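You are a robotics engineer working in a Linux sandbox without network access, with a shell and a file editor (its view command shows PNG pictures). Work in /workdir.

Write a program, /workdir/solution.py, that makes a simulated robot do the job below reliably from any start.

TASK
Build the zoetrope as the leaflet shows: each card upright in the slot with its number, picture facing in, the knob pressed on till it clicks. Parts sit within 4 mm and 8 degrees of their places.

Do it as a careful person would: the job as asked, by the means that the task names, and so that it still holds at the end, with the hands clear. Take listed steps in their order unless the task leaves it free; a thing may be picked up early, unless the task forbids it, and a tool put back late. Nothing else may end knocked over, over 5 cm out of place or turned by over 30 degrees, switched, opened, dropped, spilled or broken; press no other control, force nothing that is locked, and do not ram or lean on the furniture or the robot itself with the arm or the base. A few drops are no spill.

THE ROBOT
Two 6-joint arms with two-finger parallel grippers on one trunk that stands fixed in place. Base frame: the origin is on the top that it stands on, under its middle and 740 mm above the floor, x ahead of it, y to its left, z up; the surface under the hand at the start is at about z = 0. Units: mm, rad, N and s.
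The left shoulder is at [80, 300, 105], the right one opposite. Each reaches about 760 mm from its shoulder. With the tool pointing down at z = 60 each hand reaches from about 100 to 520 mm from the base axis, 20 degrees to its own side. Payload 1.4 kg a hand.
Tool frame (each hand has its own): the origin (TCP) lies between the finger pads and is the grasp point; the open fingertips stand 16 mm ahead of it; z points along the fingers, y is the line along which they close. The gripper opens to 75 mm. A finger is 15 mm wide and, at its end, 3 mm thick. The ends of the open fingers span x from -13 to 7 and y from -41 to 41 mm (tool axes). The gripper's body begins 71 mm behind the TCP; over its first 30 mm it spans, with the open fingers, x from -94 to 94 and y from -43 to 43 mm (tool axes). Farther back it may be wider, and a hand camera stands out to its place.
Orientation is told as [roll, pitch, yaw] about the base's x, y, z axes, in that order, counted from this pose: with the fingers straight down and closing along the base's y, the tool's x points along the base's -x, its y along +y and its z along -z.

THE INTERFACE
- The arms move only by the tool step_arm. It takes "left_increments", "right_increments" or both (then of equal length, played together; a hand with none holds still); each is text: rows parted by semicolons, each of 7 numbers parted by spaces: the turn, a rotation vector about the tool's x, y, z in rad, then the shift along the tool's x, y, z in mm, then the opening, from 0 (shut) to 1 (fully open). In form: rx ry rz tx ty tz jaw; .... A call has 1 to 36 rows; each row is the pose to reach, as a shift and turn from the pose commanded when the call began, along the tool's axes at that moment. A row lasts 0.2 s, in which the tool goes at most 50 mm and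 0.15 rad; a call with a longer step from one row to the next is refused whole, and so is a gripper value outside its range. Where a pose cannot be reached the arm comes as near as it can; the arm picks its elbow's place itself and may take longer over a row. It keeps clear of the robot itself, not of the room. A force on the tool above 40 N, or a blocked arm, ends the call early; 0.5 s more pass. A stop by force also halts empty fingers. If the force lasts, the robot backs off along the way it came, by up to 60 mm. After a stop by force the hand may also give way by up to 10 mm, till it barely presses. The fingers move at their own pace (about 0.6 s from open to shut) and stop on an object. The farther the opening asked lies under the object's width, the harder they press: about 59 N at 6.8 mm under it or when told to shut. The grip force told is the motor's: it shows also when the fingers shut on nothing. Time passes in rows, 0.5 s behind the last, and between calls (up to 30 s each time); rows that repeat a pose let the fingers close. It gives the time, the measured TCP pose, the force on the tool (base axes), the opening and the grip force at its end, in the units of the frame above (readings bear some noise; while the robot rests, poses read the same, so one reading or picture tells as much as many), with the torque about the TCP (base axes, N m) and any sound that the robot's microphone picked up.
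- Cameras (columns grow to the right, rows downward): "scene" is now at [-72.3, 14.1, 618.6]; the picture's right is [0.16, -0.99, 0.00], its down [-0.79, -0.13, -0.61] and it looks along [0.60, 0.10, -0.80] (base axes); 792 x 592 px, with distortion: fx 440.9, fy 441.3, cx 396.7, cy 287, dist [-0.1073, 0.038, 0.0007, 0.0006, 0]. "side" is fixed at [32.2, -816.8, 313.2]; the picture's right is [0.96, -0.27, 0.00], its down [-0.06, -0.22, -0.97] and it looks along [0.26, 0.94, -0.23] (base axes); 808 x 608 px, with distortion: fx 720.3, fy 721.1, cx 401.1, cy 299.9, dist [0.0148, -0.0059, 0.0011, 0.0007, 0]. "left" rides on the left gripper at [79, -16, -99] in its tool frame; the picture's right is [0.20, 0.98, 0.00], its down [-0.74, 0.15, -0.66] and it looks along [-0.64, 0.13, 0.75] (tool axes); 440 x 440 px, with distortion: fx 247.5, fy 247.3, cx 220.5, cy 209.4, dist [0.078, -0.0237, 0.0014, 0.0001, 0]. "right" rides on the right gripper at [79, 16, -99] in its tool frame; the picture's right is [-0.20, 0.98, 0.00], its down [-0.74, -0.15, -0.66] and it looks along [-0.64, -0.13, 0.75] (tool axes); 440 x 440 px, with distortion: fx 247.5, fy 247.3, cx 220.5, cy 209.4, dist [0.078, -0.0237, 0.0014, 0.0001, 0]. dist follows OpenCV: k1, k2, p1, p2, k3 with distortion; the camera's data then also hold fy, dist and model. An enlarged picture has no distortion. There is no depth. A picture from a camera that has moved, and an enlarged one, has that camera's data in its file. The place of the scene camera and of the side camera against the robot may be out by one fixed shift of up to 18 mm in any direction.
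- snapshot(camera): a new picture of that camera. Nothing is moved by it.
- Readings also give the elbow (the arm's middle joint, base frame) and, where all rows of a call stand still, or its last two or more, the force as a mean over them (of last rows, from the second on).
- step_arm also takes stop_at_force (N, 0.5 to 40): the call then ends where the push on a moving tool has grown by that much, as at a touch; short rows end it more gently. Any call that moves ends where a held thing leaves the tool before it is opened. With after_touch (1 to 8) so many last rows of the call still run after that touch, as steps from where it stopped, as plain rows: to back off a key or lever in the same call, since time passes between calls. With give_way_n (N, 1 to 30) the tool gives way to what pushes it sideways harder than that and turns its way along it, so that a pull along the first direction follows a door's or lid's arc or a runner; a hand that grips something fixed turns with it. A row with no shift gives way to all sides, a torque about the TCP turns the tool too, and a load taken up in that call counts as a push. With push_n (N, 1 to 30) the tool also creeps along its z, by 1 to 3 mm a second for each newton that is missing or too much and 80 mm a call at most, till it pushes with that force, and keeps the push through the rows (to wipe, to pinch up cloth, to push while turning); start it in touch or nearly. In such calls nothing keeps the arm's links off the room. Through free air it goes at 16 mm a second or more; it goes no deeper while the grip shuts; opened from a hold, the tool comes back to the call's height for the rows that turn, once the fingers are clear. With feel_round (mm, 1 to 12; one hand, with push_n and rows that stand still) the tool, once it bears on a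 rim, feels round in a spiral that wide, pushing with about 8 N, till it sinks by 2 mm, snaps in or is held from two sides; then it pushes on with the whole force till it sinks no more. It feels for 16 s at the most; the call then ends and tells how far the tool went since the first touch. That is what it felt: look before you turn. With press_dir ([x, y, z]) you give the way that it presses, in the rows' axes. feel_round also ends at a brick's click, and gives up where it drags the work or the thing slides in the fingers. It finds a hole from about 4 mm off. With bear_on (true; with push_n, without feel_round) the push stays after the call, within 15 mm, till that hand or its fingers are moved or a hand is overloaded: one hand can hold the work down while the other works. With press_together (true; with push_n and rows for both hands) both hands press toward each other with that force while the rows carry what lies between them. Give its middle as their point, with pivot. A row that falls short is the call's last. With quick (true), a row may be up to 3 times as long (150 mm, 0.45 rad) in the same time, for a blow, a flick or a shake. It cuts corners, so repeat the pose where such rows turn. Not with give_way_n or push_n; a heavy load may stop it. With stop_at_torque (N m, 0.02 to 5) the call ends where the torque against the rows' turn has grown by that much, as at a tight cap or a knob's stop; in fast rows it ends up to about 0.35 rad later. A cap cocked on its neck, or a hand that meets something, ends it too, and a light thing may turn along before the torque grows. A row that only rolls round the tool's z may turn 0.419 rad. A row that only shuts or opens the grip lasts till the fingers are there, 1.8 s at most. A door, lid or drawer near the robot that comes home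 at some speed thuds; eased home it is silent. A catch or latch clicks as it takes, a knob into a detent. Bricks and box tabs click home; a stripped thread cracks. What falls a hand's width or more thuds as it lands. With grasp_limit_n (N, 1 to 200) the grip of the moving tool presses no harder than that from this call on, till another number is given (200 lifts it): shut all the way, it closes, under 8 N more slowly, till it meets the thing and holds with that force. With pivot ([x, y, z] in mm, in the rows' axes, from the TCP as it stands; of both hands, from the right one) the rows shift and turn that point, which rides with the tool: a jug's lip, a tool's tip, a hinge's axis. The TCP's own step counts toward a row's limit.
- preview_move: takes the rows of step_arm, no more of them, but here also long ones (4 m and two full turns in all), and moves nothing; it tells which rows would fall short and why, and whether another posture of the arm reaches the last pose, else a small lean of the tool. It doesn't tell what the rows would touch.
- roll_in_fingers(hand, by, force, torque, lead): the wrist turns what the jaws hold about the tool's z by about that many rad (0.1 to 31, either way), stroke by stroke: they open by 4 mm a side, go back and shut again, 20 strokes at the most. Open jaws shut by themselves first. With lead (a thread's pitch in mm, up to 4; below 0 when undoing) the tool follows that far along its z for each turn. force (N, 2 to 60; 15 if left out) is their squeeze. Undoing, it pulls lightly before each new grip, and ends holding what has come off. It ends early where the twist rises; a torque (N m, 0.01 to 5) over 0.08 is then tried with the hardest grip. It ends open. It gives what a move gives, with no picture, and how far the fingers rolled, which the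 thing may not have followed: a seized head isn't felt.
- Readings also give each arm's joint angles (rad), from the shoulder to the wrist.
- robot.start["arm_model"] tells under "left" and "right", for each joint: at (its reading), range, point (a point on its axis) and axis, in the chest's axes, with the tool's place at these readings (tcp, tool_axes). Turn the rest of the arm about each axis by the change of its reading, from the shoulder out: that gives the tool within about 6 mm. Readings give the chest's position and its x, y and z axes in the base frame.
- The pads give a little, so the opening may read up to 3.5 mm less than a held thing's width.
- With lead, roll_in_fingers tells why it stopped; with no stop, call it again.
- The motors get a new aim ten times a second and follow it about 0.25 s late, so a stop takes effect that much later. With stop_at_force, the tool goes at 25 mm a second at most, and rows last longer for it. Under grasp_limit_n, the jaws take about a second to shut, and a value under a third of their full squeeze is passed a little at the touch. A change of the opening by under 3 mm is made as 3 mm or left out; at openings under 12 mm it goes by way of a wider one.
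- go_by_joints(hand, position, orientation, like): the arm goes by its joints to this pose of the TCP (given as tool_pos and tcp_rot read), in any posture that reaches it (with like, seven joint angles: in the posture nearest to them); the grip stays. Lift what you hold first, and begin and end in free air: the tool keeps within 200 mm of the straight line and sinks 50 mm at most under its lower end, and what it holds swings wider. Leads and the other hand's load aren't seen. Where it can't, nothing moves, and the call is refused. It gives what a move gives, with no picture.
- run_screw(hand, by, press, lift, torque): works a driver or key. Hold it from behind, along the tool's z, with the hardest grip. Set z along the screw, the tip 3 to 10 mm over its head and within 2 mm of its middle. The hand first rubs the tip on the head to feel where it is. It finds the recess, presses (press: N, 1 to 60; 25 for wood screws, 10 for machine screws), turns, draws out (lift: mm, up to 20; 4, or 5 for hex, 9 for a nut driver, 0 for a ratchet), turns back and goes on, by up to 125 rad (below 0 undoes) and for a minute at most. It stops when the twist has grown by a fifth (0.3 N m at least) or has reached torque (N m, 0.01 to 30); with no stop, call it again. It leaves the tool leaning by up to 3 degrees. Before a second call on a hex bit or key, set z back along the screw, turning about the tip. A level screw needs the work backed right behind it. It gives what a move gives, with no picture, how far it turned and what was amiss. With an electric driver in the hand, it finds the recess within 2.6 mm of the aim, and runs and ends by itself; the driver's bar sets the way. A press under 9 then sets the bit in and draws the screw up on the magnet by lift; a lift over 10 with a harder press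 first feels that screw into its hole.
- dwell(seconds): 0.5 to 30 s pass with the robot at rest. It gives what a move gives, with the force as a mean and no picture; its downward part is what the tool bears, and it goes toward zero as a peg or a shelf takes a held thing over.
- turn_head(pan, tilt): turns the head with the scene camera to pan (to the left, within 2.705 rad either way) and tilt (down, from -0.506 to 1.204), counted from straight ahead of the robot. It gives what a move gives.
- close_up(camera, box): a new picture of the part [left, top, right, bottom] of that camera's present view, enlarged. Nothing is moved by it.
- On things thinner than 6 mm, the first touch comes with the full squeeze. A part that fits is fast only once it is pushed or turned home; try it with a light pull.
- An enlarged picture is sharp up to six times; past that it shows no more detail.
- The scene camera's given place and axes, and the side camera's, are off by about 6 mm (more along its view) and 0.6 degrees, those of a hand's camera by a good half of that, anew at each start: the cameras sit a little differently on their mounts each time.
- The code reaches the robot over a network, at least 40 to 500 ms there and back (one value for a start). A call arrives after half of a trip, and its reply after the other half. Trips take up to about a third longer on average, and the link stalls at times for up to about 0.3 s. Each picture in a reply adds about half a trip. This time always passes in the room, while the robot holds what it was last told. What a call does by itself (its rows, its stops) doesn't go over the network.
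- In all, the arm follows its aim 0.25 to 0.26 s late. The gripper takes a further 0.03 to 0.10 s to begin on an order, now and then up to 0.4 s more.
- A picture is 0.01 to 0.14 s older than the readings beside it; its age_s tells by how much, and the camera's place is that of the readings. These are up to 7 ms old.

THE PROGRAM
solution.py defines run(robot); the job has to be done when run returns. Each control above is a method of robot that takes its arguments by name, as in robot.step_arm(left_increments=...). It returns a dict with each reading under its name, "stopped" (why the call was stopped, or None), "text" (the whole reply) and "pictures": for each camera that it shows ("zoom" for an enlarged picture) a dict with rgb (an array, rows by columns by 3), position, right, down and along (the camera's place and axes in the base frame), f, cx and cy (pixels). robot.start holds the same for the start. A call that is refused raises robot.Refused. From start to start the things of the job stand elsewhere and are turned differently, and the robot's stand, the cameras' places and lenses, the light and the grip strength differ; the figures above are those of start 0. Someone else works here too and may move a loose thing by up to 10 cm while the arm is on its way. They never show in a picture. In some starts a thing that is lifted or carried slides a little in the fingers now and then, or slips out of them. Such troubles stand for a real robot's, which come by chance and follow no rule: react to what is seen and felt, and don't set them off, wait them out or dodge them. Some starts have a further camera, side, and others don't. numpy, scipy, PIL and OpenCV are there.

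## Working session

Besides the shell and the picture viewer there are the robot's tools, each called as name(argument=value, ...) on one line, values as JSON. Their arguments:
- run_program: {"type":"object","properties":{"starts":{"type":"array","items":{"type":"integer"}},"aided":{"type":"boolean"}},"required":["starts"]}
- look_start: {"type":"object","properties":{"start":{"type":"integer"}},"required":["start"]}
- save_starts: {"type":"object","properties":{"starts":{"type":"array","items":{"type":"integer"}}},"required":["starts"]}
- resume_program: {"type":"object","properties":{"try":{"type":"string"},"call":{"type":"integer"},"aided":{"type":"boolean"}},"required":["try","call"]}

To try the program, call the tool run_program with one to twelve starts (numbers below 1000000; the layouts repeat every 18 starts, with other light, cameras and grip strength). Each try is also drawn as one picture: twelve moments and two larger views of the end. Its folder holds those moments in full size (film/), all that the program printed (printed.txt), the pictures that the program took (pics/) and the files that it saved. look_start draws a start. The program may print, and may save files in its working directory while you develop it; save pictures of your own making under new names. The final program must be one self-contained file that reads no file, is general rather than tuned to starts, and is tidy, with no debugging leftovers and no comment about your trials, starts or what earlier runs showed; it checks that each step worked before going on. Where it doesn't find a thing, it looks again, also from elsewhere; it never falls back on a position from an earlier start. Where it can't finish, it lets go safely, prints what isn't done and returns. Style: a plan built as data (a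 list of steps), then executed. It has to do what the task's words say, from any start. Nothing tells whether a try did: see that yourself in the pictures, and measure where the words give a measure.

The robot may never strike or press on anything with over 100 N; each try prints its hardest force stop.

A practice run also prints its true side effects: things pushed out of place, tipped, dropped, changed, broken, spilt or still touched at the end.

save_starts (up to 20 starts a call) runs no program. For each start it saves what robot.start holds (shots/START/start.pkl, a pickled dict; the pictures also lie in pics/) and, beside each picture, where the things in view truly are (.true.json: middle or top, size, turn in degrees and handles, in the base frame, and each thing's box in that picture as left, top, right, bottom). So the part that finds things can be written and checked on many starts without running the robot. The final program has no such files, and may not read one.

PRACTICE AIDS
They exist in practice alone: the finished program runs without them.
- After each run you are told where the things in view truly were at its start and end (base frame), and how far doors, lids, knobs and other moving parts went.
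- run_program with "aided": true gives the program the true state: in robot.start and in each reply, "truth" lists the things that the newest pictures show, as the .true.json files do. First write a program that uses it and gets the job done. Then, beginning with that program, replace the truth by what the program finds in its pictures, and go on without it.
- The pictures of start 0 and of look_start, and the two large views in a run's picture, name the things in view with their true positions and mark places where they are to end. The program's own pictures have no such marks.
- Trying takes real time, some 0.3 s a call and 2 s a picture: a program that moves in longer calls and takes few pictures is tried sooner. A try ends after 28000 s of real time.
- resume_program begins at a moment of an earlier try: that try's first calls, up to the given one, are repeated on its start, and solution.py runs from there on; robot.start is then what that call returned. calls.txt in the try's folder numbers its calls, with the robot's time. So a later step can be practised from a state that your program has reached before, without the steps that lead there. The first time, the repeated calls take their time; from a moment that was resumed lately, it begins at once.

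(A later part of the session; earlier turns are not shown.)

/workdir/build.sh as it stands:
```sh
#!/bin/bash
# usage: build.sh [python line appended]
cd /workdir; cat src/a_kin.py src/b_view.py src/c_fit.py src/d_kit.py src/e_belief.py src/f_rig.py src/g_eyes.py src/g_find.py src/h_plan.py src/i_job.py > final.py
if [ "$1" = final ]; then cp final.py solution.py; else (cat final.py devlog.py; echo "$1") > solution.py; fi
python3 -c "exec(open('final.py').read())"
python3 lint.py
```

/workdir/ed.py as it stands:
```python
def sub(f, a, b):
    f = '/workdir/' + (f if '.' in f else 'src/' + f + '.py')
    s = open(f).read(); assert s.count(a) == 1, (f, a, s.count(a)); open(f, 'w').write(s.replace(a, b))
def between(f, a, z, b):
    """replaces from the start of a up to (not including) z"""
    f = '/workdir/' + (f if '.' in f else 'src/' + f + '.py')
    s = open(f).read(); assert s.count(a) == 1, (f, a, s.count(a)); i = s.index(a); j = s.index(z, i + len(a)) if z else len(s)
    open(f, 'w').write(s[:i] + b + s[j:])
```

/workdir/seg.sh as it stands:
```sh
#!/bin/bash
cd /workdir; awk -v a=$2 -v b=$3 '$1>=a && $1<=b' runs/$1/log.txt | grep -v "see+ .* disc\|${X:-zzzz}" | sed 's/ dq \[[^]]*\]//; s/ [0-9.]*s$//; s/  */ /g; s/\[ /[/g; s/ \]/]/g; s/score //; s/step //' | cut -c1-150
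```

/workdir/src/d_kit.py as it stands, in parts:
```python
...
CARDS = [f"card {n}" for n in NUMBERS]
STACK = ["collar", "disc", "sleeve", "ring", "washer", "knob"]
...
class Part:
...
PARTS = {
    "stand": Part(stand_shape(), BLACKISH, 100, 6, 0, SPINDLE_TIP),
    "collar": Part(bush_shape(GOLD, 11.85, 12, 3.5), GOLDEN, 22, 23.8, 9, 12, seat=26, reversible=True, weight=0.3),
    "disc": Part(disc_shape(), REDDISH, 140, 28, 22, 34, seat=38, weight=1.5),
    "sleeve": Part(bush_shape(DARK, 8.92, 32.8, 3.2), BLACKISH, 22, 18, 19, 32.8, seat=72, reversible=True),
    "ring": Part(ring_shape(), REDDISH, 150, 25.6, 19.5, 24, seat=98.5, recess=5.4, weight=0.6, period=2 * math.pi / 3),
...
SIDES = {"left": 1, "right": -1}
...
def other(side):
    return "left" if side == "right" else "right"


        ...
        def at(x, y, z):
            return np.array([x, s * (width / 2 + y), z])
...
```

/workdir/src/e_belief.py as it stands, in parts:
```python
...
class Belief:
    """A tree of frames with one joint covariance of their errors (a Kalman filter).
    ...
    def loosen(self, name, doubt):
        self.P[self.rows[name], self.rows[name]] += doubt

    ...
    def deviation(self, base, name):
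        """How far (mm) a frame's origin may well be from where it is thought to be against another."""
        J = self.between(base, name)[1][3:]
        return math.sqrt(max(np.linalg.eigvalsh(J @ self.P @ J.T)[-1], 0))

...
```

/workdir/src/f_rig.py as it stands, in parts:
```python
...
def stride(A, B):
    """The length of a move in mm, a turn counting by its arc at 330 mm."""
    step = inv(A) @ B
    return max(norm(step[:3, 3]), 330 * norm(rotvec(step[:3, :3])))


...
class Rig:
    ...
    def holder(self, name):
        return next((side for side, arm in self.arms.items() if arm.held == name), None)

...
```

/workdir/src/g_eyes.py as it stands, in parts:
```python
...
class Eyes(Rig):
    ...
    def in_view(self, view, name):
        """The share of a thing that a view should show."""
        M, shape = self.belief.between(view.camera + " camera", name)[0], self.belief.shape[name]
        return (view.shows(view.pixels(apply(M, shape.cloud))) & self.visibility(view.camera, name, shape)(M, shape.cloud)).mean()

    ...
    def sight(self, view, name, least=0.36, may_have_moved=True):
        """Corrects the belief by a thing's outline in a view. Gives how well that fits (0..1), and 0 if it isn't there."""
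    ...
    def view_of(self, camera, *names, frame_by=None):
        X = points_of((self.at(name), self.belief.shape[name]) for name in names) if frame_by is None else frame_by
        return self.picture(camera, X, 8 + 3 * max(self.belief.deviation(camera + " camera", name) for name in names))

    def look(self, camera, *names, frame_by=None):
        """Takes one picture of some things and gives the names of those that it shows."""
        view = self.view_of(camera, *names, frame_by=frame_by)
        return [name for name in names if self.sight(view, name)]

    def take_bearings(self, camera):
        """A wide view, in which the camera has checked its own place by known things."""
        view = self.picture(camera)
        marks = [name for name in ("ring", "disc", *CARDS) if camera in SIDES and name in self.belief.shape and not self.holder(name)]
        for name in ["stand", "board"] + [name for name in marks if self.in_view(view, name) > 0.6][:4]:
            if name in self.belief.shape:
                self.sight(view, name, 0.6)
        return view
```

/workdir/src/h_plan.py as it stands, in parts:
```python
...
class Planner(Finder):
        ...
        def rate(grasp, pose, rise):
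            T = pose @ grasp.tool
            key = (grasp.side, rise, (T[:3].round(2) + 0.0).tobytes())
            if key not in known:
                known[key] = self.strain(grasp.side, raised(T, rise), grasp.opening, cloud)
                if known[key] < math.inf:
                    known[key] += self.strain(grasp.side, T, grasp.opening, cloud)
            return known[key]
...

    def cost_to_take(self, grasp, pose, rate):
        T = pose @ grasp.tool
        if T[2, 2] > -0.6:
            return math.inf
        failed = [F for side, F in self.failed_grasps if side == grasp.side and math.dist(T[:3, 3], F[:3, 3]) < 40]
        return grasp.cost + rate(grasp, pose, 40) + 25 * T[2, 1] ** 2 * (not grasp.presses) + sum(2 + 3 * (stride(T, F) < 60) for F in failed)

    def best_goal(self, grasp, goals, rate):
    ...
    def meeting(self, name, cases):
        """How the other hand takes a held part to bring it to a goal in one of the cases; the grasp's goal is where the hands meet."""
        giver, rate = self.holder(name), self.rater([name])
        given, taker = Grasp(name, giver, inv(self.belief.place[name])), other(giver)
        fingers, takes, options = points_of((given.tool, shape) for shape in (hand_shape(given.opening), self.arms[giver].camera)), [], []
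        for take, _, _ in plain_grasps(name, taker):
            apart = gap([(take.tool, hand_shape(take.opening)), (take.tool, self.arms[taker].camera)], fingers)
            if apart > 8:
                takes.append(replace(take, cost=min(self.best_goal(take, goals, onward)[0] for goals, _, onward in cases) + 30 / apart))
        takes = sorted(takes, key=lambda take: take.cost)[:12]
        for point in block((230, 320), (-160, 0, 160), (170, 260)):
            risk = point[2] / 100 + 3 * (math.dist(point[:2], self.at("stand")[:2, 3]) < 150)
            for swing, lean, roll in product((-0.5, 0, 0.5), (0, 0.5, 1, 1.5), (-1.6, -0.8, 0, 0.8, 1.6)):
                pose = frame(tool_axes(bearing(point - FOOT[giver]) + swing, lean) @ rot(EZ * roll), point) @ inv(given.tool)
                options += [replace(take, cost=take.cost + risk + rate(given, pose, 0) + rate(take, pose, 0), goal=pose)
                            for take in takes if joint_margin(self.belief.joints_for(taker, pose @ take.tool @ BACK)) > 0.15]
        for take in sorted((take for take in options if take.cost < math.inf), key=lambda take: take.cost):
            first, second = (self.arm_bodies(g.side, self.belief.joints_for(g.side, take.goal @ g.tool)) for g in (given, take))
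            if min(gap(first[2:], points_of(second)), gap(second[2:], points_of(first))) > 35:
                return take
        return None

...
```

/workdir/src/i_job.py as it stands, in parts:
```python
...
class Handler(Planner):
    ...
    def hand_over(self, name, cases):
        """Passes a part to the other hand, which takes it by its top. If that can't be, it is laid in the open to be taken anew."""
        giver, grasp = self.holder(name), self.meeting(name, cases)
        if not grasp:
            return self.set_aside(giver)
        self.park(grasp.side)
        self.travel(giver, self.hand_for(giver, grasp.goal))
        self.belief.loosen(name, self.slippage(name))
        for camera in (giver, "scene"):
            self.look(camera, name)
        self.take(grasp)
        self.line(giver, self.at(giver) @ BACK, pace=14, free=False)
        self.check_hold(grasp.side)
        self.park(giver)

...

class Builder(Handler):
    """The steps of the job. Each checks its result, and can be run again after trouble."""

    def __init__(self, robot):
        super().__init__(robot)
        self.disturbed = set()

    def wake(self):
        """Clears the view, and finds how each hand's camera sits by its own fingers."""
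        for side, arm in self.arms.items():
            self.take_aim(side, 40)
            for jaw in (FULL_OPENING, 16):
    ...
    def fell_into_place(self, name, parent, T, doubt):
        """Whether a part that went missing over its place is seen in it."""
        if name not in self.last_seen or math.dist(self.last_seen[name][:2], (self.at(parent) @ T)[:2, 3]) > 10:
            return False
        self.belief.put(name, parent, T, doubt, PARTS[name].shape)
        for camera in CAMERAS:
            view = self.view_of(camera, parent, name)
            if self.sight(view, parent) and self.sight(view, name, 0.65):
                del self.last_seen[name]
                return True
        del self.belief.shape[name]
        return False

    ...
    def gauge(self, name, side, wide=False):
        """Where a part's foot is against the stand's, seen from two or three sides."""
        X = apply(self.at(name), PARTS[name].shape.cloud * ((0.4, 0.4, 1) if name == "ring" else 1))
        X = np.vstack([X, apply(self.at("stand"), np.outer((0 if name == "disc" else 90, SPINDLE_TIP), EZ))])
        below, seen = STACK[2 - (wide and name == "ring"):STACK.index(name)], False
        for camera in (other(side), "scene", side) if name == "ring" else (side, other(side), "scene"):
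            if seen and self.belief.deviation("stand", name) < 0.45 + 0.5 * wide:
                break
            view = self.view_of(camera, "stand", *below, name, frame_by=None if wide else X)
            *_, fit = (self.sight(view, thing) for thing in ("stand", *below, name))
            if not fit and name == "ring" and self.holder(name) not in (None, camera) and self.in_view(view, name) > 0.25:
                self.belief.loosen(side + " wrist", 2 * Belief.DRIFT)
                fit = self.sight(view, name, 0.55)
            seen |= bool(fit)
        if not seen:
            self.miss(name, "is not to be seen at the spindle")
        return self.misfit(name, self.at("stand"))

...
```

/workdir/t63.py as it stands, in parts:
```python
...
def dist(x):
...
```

```bash
cd /workdir && ./seg.sh 031_start59 150 185; ./seg.sh 031_start62 188 197
```

```text
150 drive left by [0.2 0.1 30.] short [0.1 -1. 0.9] F [0.1, -0.4, -3.1] w 18.5
151 see left washer 0.79/0.66 n 100 sur 1.4 [-0.6 1.1 1.2] [0.7 1. -0.]
151 in hand [-0.9 0.4 1.2] r[0.3 0.6 0.1]
152 drive left by [111.5 -109.2 124.4] short [-0.5 -0.2 0.7] F [-4.5, 2.5, -2.8] w 18.5
153 see left stand 0.87/0.89 n 34 sur 1.3 [1.6 -3.1 -2.1] [-0.4 0.2 -0.]
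153 see left sleeve 0.67/0.70 n 24 sur 1.4 [1.5 -0.6 -1.] [-0.1 -0.3 0.1]
153 see+ left sleeve 0.80/0.82 n 24 sur 2.5 [2.1 -1.4 -2.7] [-1.4 0.5 -0.1]
153 see left ring 0.75/0.73 n 249 sur 5.4 [-1.7 1.8 1.5] [0.2 0.3 0.1]
153 see left washer 0.64/0.61 n 104 sur 0.9 [-1.1 0.6 0.5] [0.9 0.3 0.]
153 see+ left washer 0.72/0.60 n 109 sur 1.8 [-3.2 2.2 1.8] [2.5 1.6 -0.]
154 see right stand 0.65/0.66 n 109 sur 0.3 [0.4 0.3 -0.2] [0. -0. -0.]
154 see right sleeve 0.89/0.89 n 32 sur 1.2 [2.3 2.2 -1.3] [0.1 0.1 0.]
154 see right ring 0.69/0.57 n 342 sur 0.8 [-0.6 -0.6 0.3] [-0. -0. 0.]
154 see right washer 0.48/0.44 n 23 sur 6.4 [7.1 3.4 -2.8] [-0.5 -1.3 0.1]
154 rel washer [0.1 0.5 159.6] r[0.6 -0.6 0.] 0.34
155 drive left by [-0.1 -0.3 -16.4] short [-0.1 -1.6 -0.1] F [1.5, -1.0, 0.7] w 18.5
156 see left stand 0.90/0.90 n 25 sur 0.6 [0.6 0.3 -0.1] [-0. 0. 0.]
156 see left sleeve 0.83/0.84 n 31 sur 1.9 [1.1 -0.7 -0.8] [-0.3 0.1 -0.]
156 see left ring 0.78/0.74 n 97 sur 3.4 [-0.7 0.8 0.8] [-0.1 0.1 -0.]
156 see left washer 0.74/0.70 n 100 sur 2.4 [-1.5 1.2 1.2] [0. 0.3 -0.]
157 see right stand 0.88/0.88 n 21 sur 0.0 [-0. -0. 0.] [-0. -0. 0.]
157 see right sleeve 0.91/0.90 n 32 sur 0.6 [0.9 0.9 -0.5] [0.1 0.1 0.]
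157 see right ring 0.69/0.47 n 247 sur 0.7 [-0.5 -0.3 0.3] [0. -0.1 -0.]
157 see right washer 0.73/0.73 n 23 sur 0.6 [-2.5 -2.4 0.8] [-0. -0.4 0.]
157 rel washer [-0.4 1. 142.8] r[0.3 -0. -0.] 0.25
158 drive left by [0.4 -0.9 0.4] short [-0.1 -0.6 1.1] F [-4.0, 2.9, -2.5] w 18.5
159 see left stand 0.90/0.90 n 24 sur 1.7 [-0. -0.1 -0.] [0.1 -0.1 0.]
159 see left sleeve 0.84/0.86 n 26 sur 2.5 [1.2 -1.1 -1.6] [-0.2 0. -0.]
159 see left ring 0.81/0.76 n 89 sur 1.1 [-0.2 0.2 -0.1] [0.1 0.1 -0.]
159 see left washer 0.75/0.72 n 101 sur 2.2 [-1.7 1.4 1.3] [-0. 0.4 -0.]
159 rel washer [0.3 0.8 142.2] r[0.2 0.1 -0.] 0.28
160 drive left by [-0.4 -0.8 -12.] short [0.4 0.7 0.3] F [4.4, -2.5, 2.8] w 18.5
161 see left stand nothing
161 see left sleeve 0.82/0.84 n 28 sur 2.3 [1. -1.6 -1.] [-0. -0.1 -0.]
161 see left ring 0.87/0.87 n 72 sur 3.0 [-0.8 0.6 0.9] [0.1 -0.1 -0.1]
161 see left washer 0.85/0.81 n 89 sur 2.0 [-1.4 1.2 1.1] [-0.2 0.4 -0.1]
162 see right stand nothing
162 see right sleeve 0.90/0.89 n 32 sur 0.7 [0.9 1. -0.5] [0. 0. 0.]
162 see right ring 0.71/0.50 n 233 sur 0.7 [-0.5 -0.4 0.3] [0. -0. 0.]
162 see right washer 0.87/0.89 n 19 sur 0.2 [-0.5 -0.4 0.1] [0.2 -0.2 0.]
162 rel washer [0.1 -0. 129.3] r[-0.1 0.1 0.] 0.25
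163 drive left by [-0.1 -0. -3.8] short [0.2 0.2 -0.5] F [-2.2, 0.9, -2.8] w 18.5
164 grip left 31.5 -> 31.6 0.0
165 drive left by [0.2 0.1 30.] short [-0.6 -0.4 0.6] F [-2.8, 2.1, -2.1] w 31.6
166 see left stand 0.93/0.93 n 24 sur 0.6 [-0.8 0.3 -0.5] [0. -0. -0.]
166 see left sleeve 0.68/0.70 n 21 sur 3.5 [2.2 -1.6 -2.3] [-0.1 -0.2 0.2]
166 see+ left sleeve 0.67/0.70 n 23 sur 2.9 [2.1 -1.5 -1.9] [0.2 -0.1 0.3]
166 see left ring 0.77/0.77 n 237 sur 1.7 [-0.6 0.5 0.2] [0.1 0.2 -0.2]
166 see left washer 0.87/0.89 n 101 sur 1.0 [-1.1 0.6 0.7] [-0.1 0.1 0.]
166 rel washer [-0.1 -0.1 122.2] r[-0. 0. 0.] 0.43
166 SAVED 22 real 418 sim 256 cpu 21
166 PICK knob right cost 4.8 lean 35 at [179.4 133.4 0.6] q [1.3 0.3 1.8 0.3 0. -0.1] to [353.1 25.5 140.8] [0.9 0.2 1.4 0.8 -0. -0.1]
167 drive left by [-224.4 605.4 58.1] short [1.2 -1.2 -0.8] F [1.6, 3.6, 3.1] w 31.6
168 drive right by [29.3 295.2 -131.2] short [-1.5 -0.3 0.3] F [-1.2, -3.8, -1.8] w 40.0
169 see right knob 0.83/0.84 n 131 sur 0.9 [-1. -0.1 -1.1] [0.7 -0.4 0.]
169 see right board 0.85/0.85 n 31 sur 3.0 [-1.3 -0.7 -0.7] [0. 0. -0.1]
170 drive right by [-3. 0.3 -35.5] short [0.1 0.2 0.3] F [-1.6, -5.5, 0.5] w 40.0
171 see right knob 0.84/0.85 n 130 sur 0.9 [-0.5 -0.9 -0.] [0.4 -0.4 0.1]
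171 see right board 0.84/0.84 n 25 sur 0.8 [-0.3 0. -0.3] [-0.1 -0. 0.1]
172 grip right 0 -> 23.3 34.5
173 drive right by [0.2 -0.9 30.1] short [-0.3 -0.9 0.3] F [-1.2, -0.2, -1.5] w 23.3
174 see right knob 0.91/0.93 n 100 sur 0.9 [0.7 -0.6 0.4] [0.2 -0.7 -0.]
174 in hand [-0.2 -1.3 0.1] r[0.3 -0.6 0.1]
175 drive right by [181.9 -110.1 136.2] short [-1.3 -0.1 -1.4] F [-3.7, -4.2, -3.8] w 23.3
176 drive left by [-4.4 -444.7 -32.7] short [0.4 0. -0.3] F [0.8, -0.1, 0.7] w 74.6
177 see right stand 0.76/0.75 n 24 sur 0.6 [0.9 -1.8 -1.1] [-0. 0.1 -0.]
177 see right sleeve 0.72/0.74 n 23 sur 5.8 [4.4 3.7 -4.1] [0.3 -0.3 0.3]
177 see right ring 0.80/0.74 n 210 sur 15.9 [-3.5 -2.9 2.8] [-0.6 0.1 -0.1]
177 see+ right ring 0.80/0.73 n 208 sur 11.9 [-3.5 -3. 2.8] [-0.6 0.1 -0.1]
177 see right washer 0.81/0.83 n 111 sur 0.9 [-1.2 -0.7 1.3] [0.1 -0.1 -0.]
177 see right knob 0.83/0.83 n 99 sur 0.5 [0.8 0.5 -0.6] [0.2 -0. -0.]
178 see left stand 0.84/0.81 n 91 sur 1.4 [1.5 2.5 -5.7] [0.7 0.1 0.1]
178 see left sleeve 0.88/0.88 n 34 sur 2.7 [4.1 -2.9 -2.1] [0.4 -0.2 -0.]
178 see left ring 0.72/0.71 n 333 sur 1.3 [-0.3 0.2 -0.1] [0.1 0.3 -0.1]
178 see left washer 0.84/0.84 n 134 sur 0.2 [-1.4 1. 0.6] [-0.2 -0.1 0.]
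178 see left knob 0.85/0.86 n 89 sur 1.2 [1.8 -1.3 -0.6] [-0.7 -0.4 0.]
178 rel knob [0.7 1.8 162.3] r[0.2 -0.5 0.] 0.35
179 drive right by [-0.4 -1.2 -19.2] short [-0.3 -0.2 1.2] F [3.6, 4.9, 2.5] w 23.1
180 see right stand nothing
180 see right sleeve 0.85/0.86 n 29 sur 4.1 [2.3 2. -1.5] [-0.1 -0.2 -0.]
180 see right ring 0.85/0.83 n 112 sur 6.6 [-1. -1.1 1.6] [-0.1 0. -0.1]
180 see right washer 0.81/0.84 n 120 sur 1.3 [-1.6 -1.3 1.3] [-0.1 0.2 0.]
180 see right knob 0.78/0.78 n 99 sur 1.0 [-0.2 0. 0.2] [0.1 0.2 0.]
181 see left stand nothing
181 see left sleeve 0.92/0.92 n 33 sur 1.4 [2.2 -1.3 -1.1] [0.3 -0.2 -0.]
181 see left ring 0.76/0.69 n 216 sur 0.3 [-0.3 0.2 0.2] [0. 0.1 0.1]
181 see left washer 0.86/0.87 n 135 sur 1.3 [-4. 3. 1.7] [0.1 -0. -0.]
181 see left knob 0.89/0.90 n 87 sur 0.7 [0.3 -0. 0.] [-0.3 -0.1 0.]
181 rel knob [0.2 -0.1 140.8] r[-0.3 0.1 -0.] 0.28
182 drive right by [-0.2 0.1 -7.2] short [0.1 0. 0.7] F [2.8, 2.4, 1.4] w 23.1
183 see right stand nothing
183 see right sleeve 0.84/0.84 n 31 sur 4.8 [2.1 1.6 -1.6] [0.5 0.3 0.1]
183 see right ring 0.84/0.83 n 97 sur 4.0 [-1.1 -0.9 0.1] [-0.2 -0.1 0.1]
183 see right washer 0.82/0.84 n 99 sur 1.5 [-1.7 -1.1 1.1] [-0.1 0.2 -0.]
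183 see right knob 0.75/0.77 n 99 sur 0.8 [-0.2 0. 0.2] [0.2 0.2 0.]
184 see left stand nothing
184 see left sleeve 0.92/0.92 n 33 sur 1.3 [2.2 -1.3 -1.] [0.3 -0.2 -0.]
184 see left ring 0.72/0.64 n 243 sur 0.3 [-0.3 0.2 0.2] [0. 0.1 0.]
184 see left washer 0.80/0.84 n 117 sur 1.2 [-3.8 2.9 1.6] [0.1 0. 0.]
184 see left knob 0.84/0.85 n 85 sur 0.7 [0. 0.2 0.1] [-0.2 -0. 0.]
184 rel knob [0.2 0.2 133.1] r[-0.2 -0. -0.] 0.25
185 drive right by [-0.2 -0.3 0.4] short [-0.6 0. 0.6] F [2.2, 2.2, 1.6] w 23.1
188 drive right by [184.1 -114.2 137.3] short [-1.5 0.7 -0.9] F [-3.3, -4.2, -3.0] w 23.7
189 drive left by [1.2 -435.7 -31.6] short [0.9 0.1 0.] F [1.6, 1.4, 1.9] w 75.0
190 see right stand 0.51/0.53 n 19 sur 3.1 [2.4 -4.3 -2.8] [-0.1 0.1 -0.]
190 see right sleeve 0.64/0.29 n 21 sur 3.9 [1.3 1. -1.1] [0.7 0.6 0.]
190 see+ right sleeve 0.64/0.28 n 23 sur 4.5 [-0.1 0.4 -1.7] [2.3 1.7 0.]
190 see right ring 0.84/0.75 n 237 sur 18.4 [-2.4 -0.9 2.6] [-0.2 -0. -0.8]
190 see+ right ring 0.84/0.74 n 238 sur 3.2 [-2.5 -0.9 2.6] [-0.3 0. -0.9]
190 see right washer 0.77/0.80 n 119 sur 6.5 [-2.5 -1. 2.6] [-0.4 -0. -0.]
190 see right knob 0.76/0.76 n 100 sur 0.7 [1.2 0.7 -0.7] [-0.1 0. 0.]
191 see left stand 0.80/0.77 n 91 sur 0.9 [1.3 2.2 -4.6] [0.4 -0.1 0.1]
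191 see left sleeve 0.87/0.87 n 34 sur 2.8 [3.6 -2.9 -2.] [0.1 0. -0.]
191 see left ring 0.63/0.53 n 328 sur 1.7 [0.1 -0.1 -0.5] [0. 0.2 -0.3]
191 see left washer 0.67/0.73 n 134 sur 1.0 [-4. 2.7 1.5] [-0.1 -0.2 0.]
191 see+ left washer 0.68/0.73 n 133 sur 0.8 [-4. 2.7 1.5] [-0.1 -0.2 0.]
191 see left knob 0.77/0.79 n 87 sur 1.2 [2.4 -1.8 -0.8] [-0.4 -0.3 -0.]
191 rel knob [0.4 3.4 162.] r[-0. -0.1 0.] 0.35
192 drive right by [-0.3 -2.9 -18.8] short [1.3 0.2 1.8] F [3.6, 4.6, 2.9] w 23.7
193 see right stand nothing
193 see right sleeve 0.78/0.80 n 23 sur 0.7 [1.1 0.9 -0.6] [-0. -0.1 0.]
193 see right ring 0.85/0.76 n 127 sur 3.3 [-0.9 -0.8 1.5] [0. -0. -0.2]
193 see right washer 0.62/0.68 n 85 sur 2.6 [-1.7 -1.4 1.] [0.2 0.2 0.]
193 see+ right washer 0.71/0.76 n 121 sur 1.1 [-1.6 -1.3 0.9] [0.2 0.2 0.]
193 see right knob 0.69/0.70 n 101 sur 0.9 [-0. 0.2 0.1] [0.2 0.1 -0.]
193 see+ right knob 0.68/0.69 n 101 sur 0.0 [0.1 0.2 0.1] [0.4 0. -0.]
194 see left stand nothing
194 see left sleeve 0.91/0.91 n 34 sur 0.6 [1.3 -0.8 -0.6] [0.2 -0.2 -0.]
194 see left ring 0.71/0.57 n 219 sur 0.7 [-0.5 0.3 0.3] [-0. 0.1 -0.2]
194 see left washer 0.69/0.74 n 139 sur 1.6 [-5.2 3.7 2.2] [0.2 -0.1 0.]
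194 see+ left washer 0.68/0.74 n 141 sur 1.5 [-5.2 3.7 2.2] [0.2 -0.2 0.1]
194 see left knob 0.86/0.89 n 83 sur 1.0 [1.5 -0.8 -0.4] [-0.3 0. 0.]
194 rel knob [-0.9 -0.1 140.3] r[-0.2 0.1 -0.] 0.28
195 drive right by [0.8 0.2 -6.7] short [0.3 -0.7 0.7] F [4.2, 3.7, 2.7] w 23.7
196 see right stand nothing
196 see right sleeve 0.72/0.72 n 17 sur 1.4 [-0.3 0.1 0.1] [-0.4 -0.3 0.]
196 see right ring 0.87/0.81 n 123 sur 1.0 [-0. 0. 0.5] [-0. 0.2 -0.1]
196 see right washer 0.79/0.82 n 103 sur 1.5 [-1.3 -0.9 0.6] [0. 0.4 -0.]
196 see right knob 0.68/0.67 n 102 sur 0.5 [-0.2 0. 0.1] [0.3 0.1 0.]
196 see+ right knob 0.68/0.66 n 102 sur 0.1 [-0.1 0.1 0.1] [0.4 0.1 -0.]
197 see left stand nothing
197 see left sleeve 0.91/0.91 n 34 sur 0.5 [1.4 -0.9 -0.7] [0.2 -0.1 -0.]
197 see left ring 0.67/0.55 n 238 sur 0.4 [-0.4 0.3 0.1] [-0. 0.1 -0.1]
197 see left washer 0.67/0.74 n 121 sur 1.6 [-5.3 3.8 2.2] [0.2 0.1 0.]
197 see+ left washer 0.67/0.74 n 123 sur 1.7 [-5.6 4. 2.3] [0.3 0.2 0.]
197 see left knob 0.69/0.71 n 81 sur 1.3 [0.2 -0.7 0.] [-0.3 0.4 -0.]
197 rel knob [-0.4 0.2 132.7] r[0.1 0. -0.] 0.26
```

```bash
cd /workdir && sed -n 95,335p src/g_find.py
```

```text
            for Y in (apply(T, solid.corners) for solid in shape.solids):
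                if Y[:, 2].max() > 20 and shape not in flat:
                    cv2.fillConvexPoly(masks[int(shape is HOLDER)], cv2.convexHull(view.pixels(Y[Y[:, 2] > 20]).astype(np.int32)), 0)
        free, off_holders = (cv2.erode(mask * (view.rgb.max(-1) > 0), np.ones((3, 3))) for mask in masks)
        logs = np.log(view.blurred(0.8) + 4) @ np.array([[0, 1, 0], [1, -1, 1], [0, 0, -1]], np.float32)
        X = TABLE[8:-60:4, 140:-140:4]
        uv = view.pixels(apply(inv(self.at(camera + " camera")), X))
        tones = sample(logs, uv) - BOARD_TONE * (self.floor(X) > self.floor(TABLE[0, 0]))[..., None]
        bare = view.shows(uv) & (sample(free, uv) > 0)
        tones = logs - np.median(tones[bare] if bare.any() else logs.reshape(-1, 3), 0).astype(np.float32)
        return view, tones, free * (off_holders | (likeness(tones, BLUISH) > 0.9))

    def vantages(self):
        """Poses in which a hand's camera overlooks the table, each with how well it sees the table's points."""
        cloud, X = self.obstacles(), TABLE[::8, ::8]
        for side, heading, roll in product(SIDES, np.linspace(-1.2, 1.2, 7) + next(self.variation), (0, -1.7, 1.7)):
            K, _, size = self.lenses[side]
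            for reach, lean in ((200, 0.2), (330, 0.5), (400, 0.3)):
                T = frame(tool_axes(heading, lean) @ rot(EZ * roll), FOOT[side] + rot(EZ * heading) @ (reach, 0, 80))
                q = self.belief.joints_for(side, T)
                if joint_margin(q) > 0.05 and self.room(side, q, cloud, FULL_OPENING) > 30:
                    Y = apply(inv(T @ self.belief.place[side + " camera"]), X)
                    uv = (Y @ K.T)[..., :2] / np.maximum(Y[..., 2:], 1e-3) / size
                    yield side, T, ((uv > 0.1) & (uv < (0.9, 0.4))).all(-1) / (1 + (dots(Y, Y) / 450 ** 2) ** 2)

    def charts(self, near):
        """Charts from ever other places: a hand that is near, the head, the head with the arms aside, the hands, the head turned."""
        for side in self.empty_hands():
            if math.dist(self.at(side)[:3, 3], near) < 200 and self.last_seen:
                yield self.chart(side)
        yield self.chart("scene")
        for side in SIDES:
            self.park(side)
        self.face(bearing(near))
        view, _, free = chart = self.chart("scene")
        yield chart
        X, vantages = TABLE[::8, ::8], list(self.vantages())
        uv = view.pixels(apply(inv(self.at("scene camera")), X))
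        wanted = nearness(X, near) ** 2 * (1 - 0.85 * view.shows(uv) * sample(free, uv))
        for _ in range(7 if vantages else 0):
            side, T, seen = max(vantages, key=lambda vantage: (vantage[2] * wanted).sum())
            wanted *= 1 - 0.95 * seen
            with suppress(Trouble):
                self.travel(side, T, FULL_OPENING)
                yield self.chart(side)
        for side in SIDES:
            self.park(side)
            self.face(0.7 * SIDES[side])
            yield self.chart("scene")

    def expected(self, name):
        """Where to begin looking for a thing."""
        if "board" not in self.belief.shape:
            return EX * 350
        return self.last_seen.get(name, apply(self.at("board"), (0, -250, 0) if name in CARDS else (-100, 150, 0)))

    def spots(self, chart, name, count):
        """The place where a thing was last seen, and those where a chart shows patches of its colour and size, best first."""
        (view, tones, free), part = chart, PARTS[name]
        like = likeness(tones, part.colour)
        if name == "washer":
            like *= np.clip(cv2.morphologyEx(tones[..., 0] - tones[..., 2], cv2.MORPH_TOPHAT, np.ones((19, 19))) / 0.2, 0, 1)
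        if name in CARDS and name in self.last_seen:
            like = np.maximum(like, likeness(tones, BLACKISH))
        eye = self.at(view.camera + " camera")
        X = TABLE + EZ * (self.floor(TABLE[0, 0]) + 18)
        uv = view.pixels(apply(inv(eye), X))
        like = sample((like * free).astype(np.float32), uv) * view.shows(uv)
        inner, outer = (2 * round(width / CELL / 2) + 1 for width in (part.patch, part.patch + 50))
        within = cv2.blur(like, (inner, inner))
        about = (cv2.blur(like, (outer, outer)) * outer ** 2 - within * inner ** 2) / (outer ** 2 - inner ** 2)
        worth = cv2.GaussianBlur(within - 1.3 * about, (0, 0), inner / 6)
        worth *= 0.5 + 0.5 * nearness(X, self.expected(name))
        last = np.append(self.expected(name)[:2], X[0, 0, 2])[None]
        places = list(last[view.shows(view.pixels(apply(inv(eye), last))) & (name in self.last_seen)])
        while len(places) < count and worth.max() > 0.04:
            row, column = np.unravel_index(worth.argmax(), worth.shape)
            places.append(X[row, column])
            cv2.circle(worth, (int(column), int(row)), inner // 2 + 8, 0, -1)
        return places

    def ground(self, point, margin=0.0):
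        """The height of what a fallen part would lie on."""
        if self.belief.parent.get("disc") == "stand" and math.dist(point[:2], self.at("disc")[:2, 3]) < 74 + margin:
            return self.at("disc")[2, 3] + DISC_TOP
        return self.floor(point, margin)

    def lay(self, name, R, spot, eye):
        """The pose of a part that lies in a given attitude on the line of sight through a spot."""
        X = (PARTS[name].shape.cloud - mark_of(name)) @ R.T
        low = X[:, 2].min()
        for level in (self.ground(spot, 1000), self.floor(spot, 1000), self.floor(spot, -1000)):
            spot = eye + (spot - eye) * (level - low - eye[2]) / (spot - eye)[2]
            if self.ground(spot + X[X[:, 2] < low + 1].mean(0)) >= level:
                break
        return frame(R, spot - R @ mark_of(name))

    def examine(self, camera, spot, *names):
        """Tries to find a thing (or one of some cards) at a spot in an enlarged view."""
        name, belief, eye = names[0], self.belief, self.at(camera + " camera")
        part, fallen, shape = PARTS[name], name in self.last_seen, ANY_CARD if name in CARDS else PARTS[name].shape
        view = self.picture(camera, apply(self.lay(name, np.eye(3), spot, eye[:3, 3]), shape.cloud), 35 + 25 * fallen)
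        best, visible = Find(view=view), self.visibility(camera, name, shape)
        for group, turn in attitudes(name, fallen):
            if best.score > 0.8 and len(group) > 1:
                break
            poses = [self.lay(name, R, spot, eye[:3, 3]) for R in group]
            belief.put("trial", camera + " camera", inv(eye) @ poses[0])
            doubt = doubt_of(turn, (4 + part.patch / 12 + 6 * (name in CARDS and fallen),) * 2 + (3 if len(group) < 4 else 6,))
            found, label, fit = self.match(view, "trial", shape, [inv(poses[0]) @ T for T in poses], doubt)[0], name, 1.0
            for _ in range(2 if shape.pattern else 0):
                if found:
                    angle, fit = pattern_turn(view, found.M, shape.pattern, visible)
                    belief.put("trial", camera + " camera", found.M @ spun(angle))
                    found = self.match(view, "trial", shape, slack=doubt_of(turn, 2))[0]
            if found and name in CARDS:
                label, found.M = read_card(view, found.M)
            score = min(found.merit, found.closure) if found and fit > 0.5 and found.count > 40 else 0.0
            if label in names and score > best.score + 0.05:
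                best = Find(score, label, eye @ found.M, view)
            elif label is None and fallen and score > max(0.75, 3 * best.score) and found.count > 85:
                best = Find(score / 3, name, eye @ found.M, view, unread=True)
        return best

    def settle(self, find):
        """Enters a thing that was found into the belief."""
        name, T, view = find.name, find.pose, find.view
        shape, R, eye = PARTS[name].shape, T[:3, :3], self.at(view.camera + " camera")[:3, 3]
        askew = np.cross(R @ np.round(R[2] ** 5), EZ)
        level = np.abs(R[2]).max() > math.cos(0.06)
        laid = self.lay(name, rot(askew) @ R if level else R, apply(T, mark_of(name)), eye)
        middle = apply(laid, shape.middle)
        propped = name in self.last_seen and view.camera != "scene" and T[2, 3] > laid[2, 3] + 4
        sure = level and name != "washer" and not propped and self.ground(middle, 12) == self.floor(middle, -12)
        lean, A = 0.01 + 0.02 * (name in CARDS) if level else 2 / shape.radius, adjoint(frame(laid[:3, :3].T))
        doubt = A @ doubt_of((lean, lean, 0.05), (5, 5, 0.3 if sure else 5)) @ A.T
        self.belief.put(name, "board", inv(self.at("board")) @ (T if propped else laid), doubt, shape)
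        self.sight(view, name)
        if middle[2] > self.ground(middle) > self.floor(middle):
            self.belief.attach(name, "disc")

    def search(self, name, charts):
        for chart in charts:
            best = Find()
            for spot in self.spots(chart, name, 5):
                best = max(best, self.examine(chart[0].camera, spot, name), key=lambda find: find.score)
                if best.score > (0.45 if name in ("disc", *CARDS) else 0.72):
                    return best
            if best.unread:
                self.settle(best)
                with suppress(Trouble):
                    best = self.examine_closely(name)
                self.belief.shape.pop(name, None)
            if best.score > 0.55:
                return best
        raise Trouble(f"the {name} is nowhere to be seen")

    def go_to_see(self, name):
        """Takes an empty hand to where its camera has a good view of a part. Gives that hand."""
        shape, pose, things = PARTS[name].shape, self.at(name), self.things((name, "board"))
        point, cloud = apply(pose, shape.middle), self.obstacles(["board"])

        def cost(side, T):
            eye = apply(T, self.belief.place[side + " camera"][:3, 3])
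            hidden = [solid.hides(apply(inv(F) @ pose, shape.cloud), apply(inv(F), eye), 1.0) for F, body in things for solid in body.solids]
            facing = abs(unit(eye - point) @ pose[:3, 0]) if name in CARDS else 0.0
            return self.strain(side, T, FULL_OPENING, cloud) + 8 * np.any(hidden, 0).mean() - 6 * min(facing, 0.6) + math.dist(eye, point) / 100

        poses = self.viewpoints(self.empty_hands(), point, np.linspace(-1.8, 1.8, 7), (0.5, 0.7, 1.0, 1.3), (250, 310, 380))
        return self.travel_to_best(poses, cost)

    def examine_closely(self, name):
        """Looks afresh, and from close by, at the place where a part is thought to be."""
        side = self.go_to_see(name)
        del self.belief.shape[name]
        self.take_bearings(side)
        return self.examine(side, apply(self.at(name), PARTS[name].shape.middle), name)

    def look_closer(self, name):
        """Makes sure of how a fallen part lies. False if it isn't there after all."""
        find, self.belief.shape[name] = self.examine_closely(name), PARTS[name].shape
        if self.sight(find.view, name, max(0.6, find.score - 0.08)):
            return True
        if find.score > 0.5:
            self.settle(find)
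            self.look("scene", name)
        return find.score > 0.5

    def find(self, name, *first):
        """Looks for a loose part afresh, in the charts given and then from elsewhere."""
        charts, sure = chain(first, self.charts(self.expected(name))), False
        while not sure:
            self.belief.shape.pop(name, None)
            find = self.search(name, charts)
            self.settle(find)
            plain = name not in self.last_seen or bool(PARTS[name].shape.pattern)
            sure = plain or find.score > 0.75
            if not (plain or sure and tilt(self.at(name)) < 0.2):
                with suppress(Trouble):
                    sure |= self.look_closer(name)
        self.last_seen.pop(name, None)
        self.face(bearing(self.at("stand")[:3, 3]))

    def find_board(self):
        find, belief = self.search("stand", self.charts(self.expected("stand"))), self.belief
        T, view = find.pose, find.view
        belief.put("board", None, frame(None, (*T[:2, 3], BOARD_THICK)), doubt_of((0.002, 0.002, 0.06), (15, 15, 2)), BOARD)
        belief.put("stand", "board", frame(), doubt_of(0.002, (3, 3, 0.2)), PARTS["stand"].shape)
        self.sight(view, "stand")
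        self.face(bearing(T[:3, 3]))
        if "board" not in self.look("scene", "stand", "board"):
            raise Trouble("the board's edges don't show")
        self.find_leaflet()
        for k, place in enumerate(PEG_PLACES):
            belief.put(f"peg {k}", "board", frame(None, place), shape=PEG)

    def find_leaflet(self):
        """Finds the leaflet behind the board by its print, so that the arms keep clear of it."""
        view = self.picture("scene")
        y, z = np.meshgrid(np.arange(-450, 451, 2.0), np.arange(20, 220, 2.0))
        uv = view.pixels(apply(self.belief.between("scene camera", "board")[0], np.stack([175 + 0.56 * z, y, z - 10], -1)))
        texture = (np.abs(np.diff(sample(view.blurred(0.8), uv)[..., 1], axis=0)) * view.shows(uv)[1:]).mean(0)
        middle = y[0, np.convolve(texture, np.ones(200), "same").argmax()]
        self.belief.put("leaflet", "board", frame(None, EY * middle), shape=LEAFLET)

    def find_cards(self):
        """Finds the twelve cards and reads their numbers."""
        missing = list(CARDS)
        for name in CARDS:
            self.belief.shape.pop(name, None)
            self.belief.shape.pop("holder of " + name, None)
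        for chart in self.charts(self.expected(CARDS[0])):
            for spot in self.spots(chart, missing[0], len(missing) + 4):
                find = self.examine(chart[0].camera, spot, *missing)
                if find.score > 0.5:
                    self.settle(find)
                    self.belief.put("holder of " + find.name, "board", self.belief.place[find.name], shape=HOLDER)
                    missing.remove(find.name)
                if not missing:
                    return
        raise Trouble(f"{', '.join(missing)} nowhere to be seen")
```

```bash
cd /workdir && python3 - <<'E'
from ed import *
sub('i_job', '''

class Builder(Handler):
''', '''

def landmarks(name, wide=True):
    """What a part's place is gauged against. The largest comes first, since a small thing is easily mistaken."""
    marks = ["disc"] if name in CARDS else ["stand", *STACK[2 - (wide and name == "ring"):STACK.index(name)]]
    return sorted(marks, key=lambda mark: -PARTS[mark].patch)


class Builder(Handler):
''')
sub('i_job', '''            if self.sight(view, parent) and self.sight(view, name, 0.65):''',
'''            if max(self.sight(view, mark) for mark in landmarks(name)) and self.sight(view, name, 0.65):''')
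between('i_job', '''        below, seen = STACK[2''', '''        if not seen:
''', '''        things, seen = (*landmarks(name, wide), name), False
        for camera in (other(side), "scene", side) if name == "ring" else (side, other(side), "scene"):
            if seen and self.belief.deviation("stand", name) < 0.45 + 0.5 * wide:
                break
            view = self.view_of(camera, *things, frame_by=None if wide else X)
            for thing in things:
                fit = self.sight(view, thing)
                astray = SIDES.keys() & ({self.holder(name)} - {camera} if thing == name else {camera})
                if not fit and astray and thing == "ring" and self.in_view(view, thing) > 0.25:
                    self.belief.loosen(astray.pop() + " wrist", 2 * Belief.DRIFT)
                    fit = self.sight(view, thing, 0.55)
            seen |= bool(fit)
''')
sub('g_eyes', '''        for name in ["stand", "board"] + [name for name in marks if self.in_view(view, name) > 0.6][:4]:
''', '''        marks = ["stand", "board"] + [name for name in marks if self.in_view(view, name) > 0.6][:4]
        for name in sorted(marks, key=lambda name: self.belief.parent.get(name) != "stand"):
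''')
sub('h_plan', '''    def cost_to_take(self, grasp, pose, rate):
        T = pose @ grasp.tool
        if T[2, 2] > -0.6:
            return math.inf
        failed = [F for side, F in self.failed_grasps if side == grasp.side and math.dist(T[:3, 3], F[:3, 3]) < 40]
        return grasp.cost + rate(grasp, pose, 40) + 25 * T[2, 1] ** 2 * (not grasp.presses) + sum(2 + 3 * (stride(T, F) < 60) for F in failed)
''', '''    def misgiving(self, hand, T):
        """A cost for trying again what has failed before."""
        return sum(2 + 3 * (stride(T, F) < 60) for side, F in self.failed_grasps if side == hand and math.dist(T[:3, 3], F[:3, 3]) < 40)

    def cost_to_take(self, grasp, pose, rate):
        T = pose @ grasp.tool
        if T[2, 2] > -0.6:
            return math.inf
        return grasp.cost + rate(grasp, pose, 40) + 25 * T[2, 1] ** 2 * (not grasp.presses) + self.misgiving(grasp.side, T)
''')
sub('h_plan', '''        for take in sorted((take for take in options if take.cost < math.inf), key=lambda take: take.cost):
''', '''        options = [take for take in options if take.cost < math.inf]
        for take in sorted(options, key=lambda take: take.cost + self.misgiving(taker, take.goal @ take.tool)):
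''')
sub('i_job', '''            self.look(camera, name)
        self.take(grasp)
''', '''            self.look(camera, name)
        self.failed_grasps.append((grasp.side, self.at(name) @ grasp.tool))
        self.take(grasp)
        self.failed_grasps.pop()
''')
E
./build.sh ""
```

```text
unused: [] lines 2632 longest 152
```

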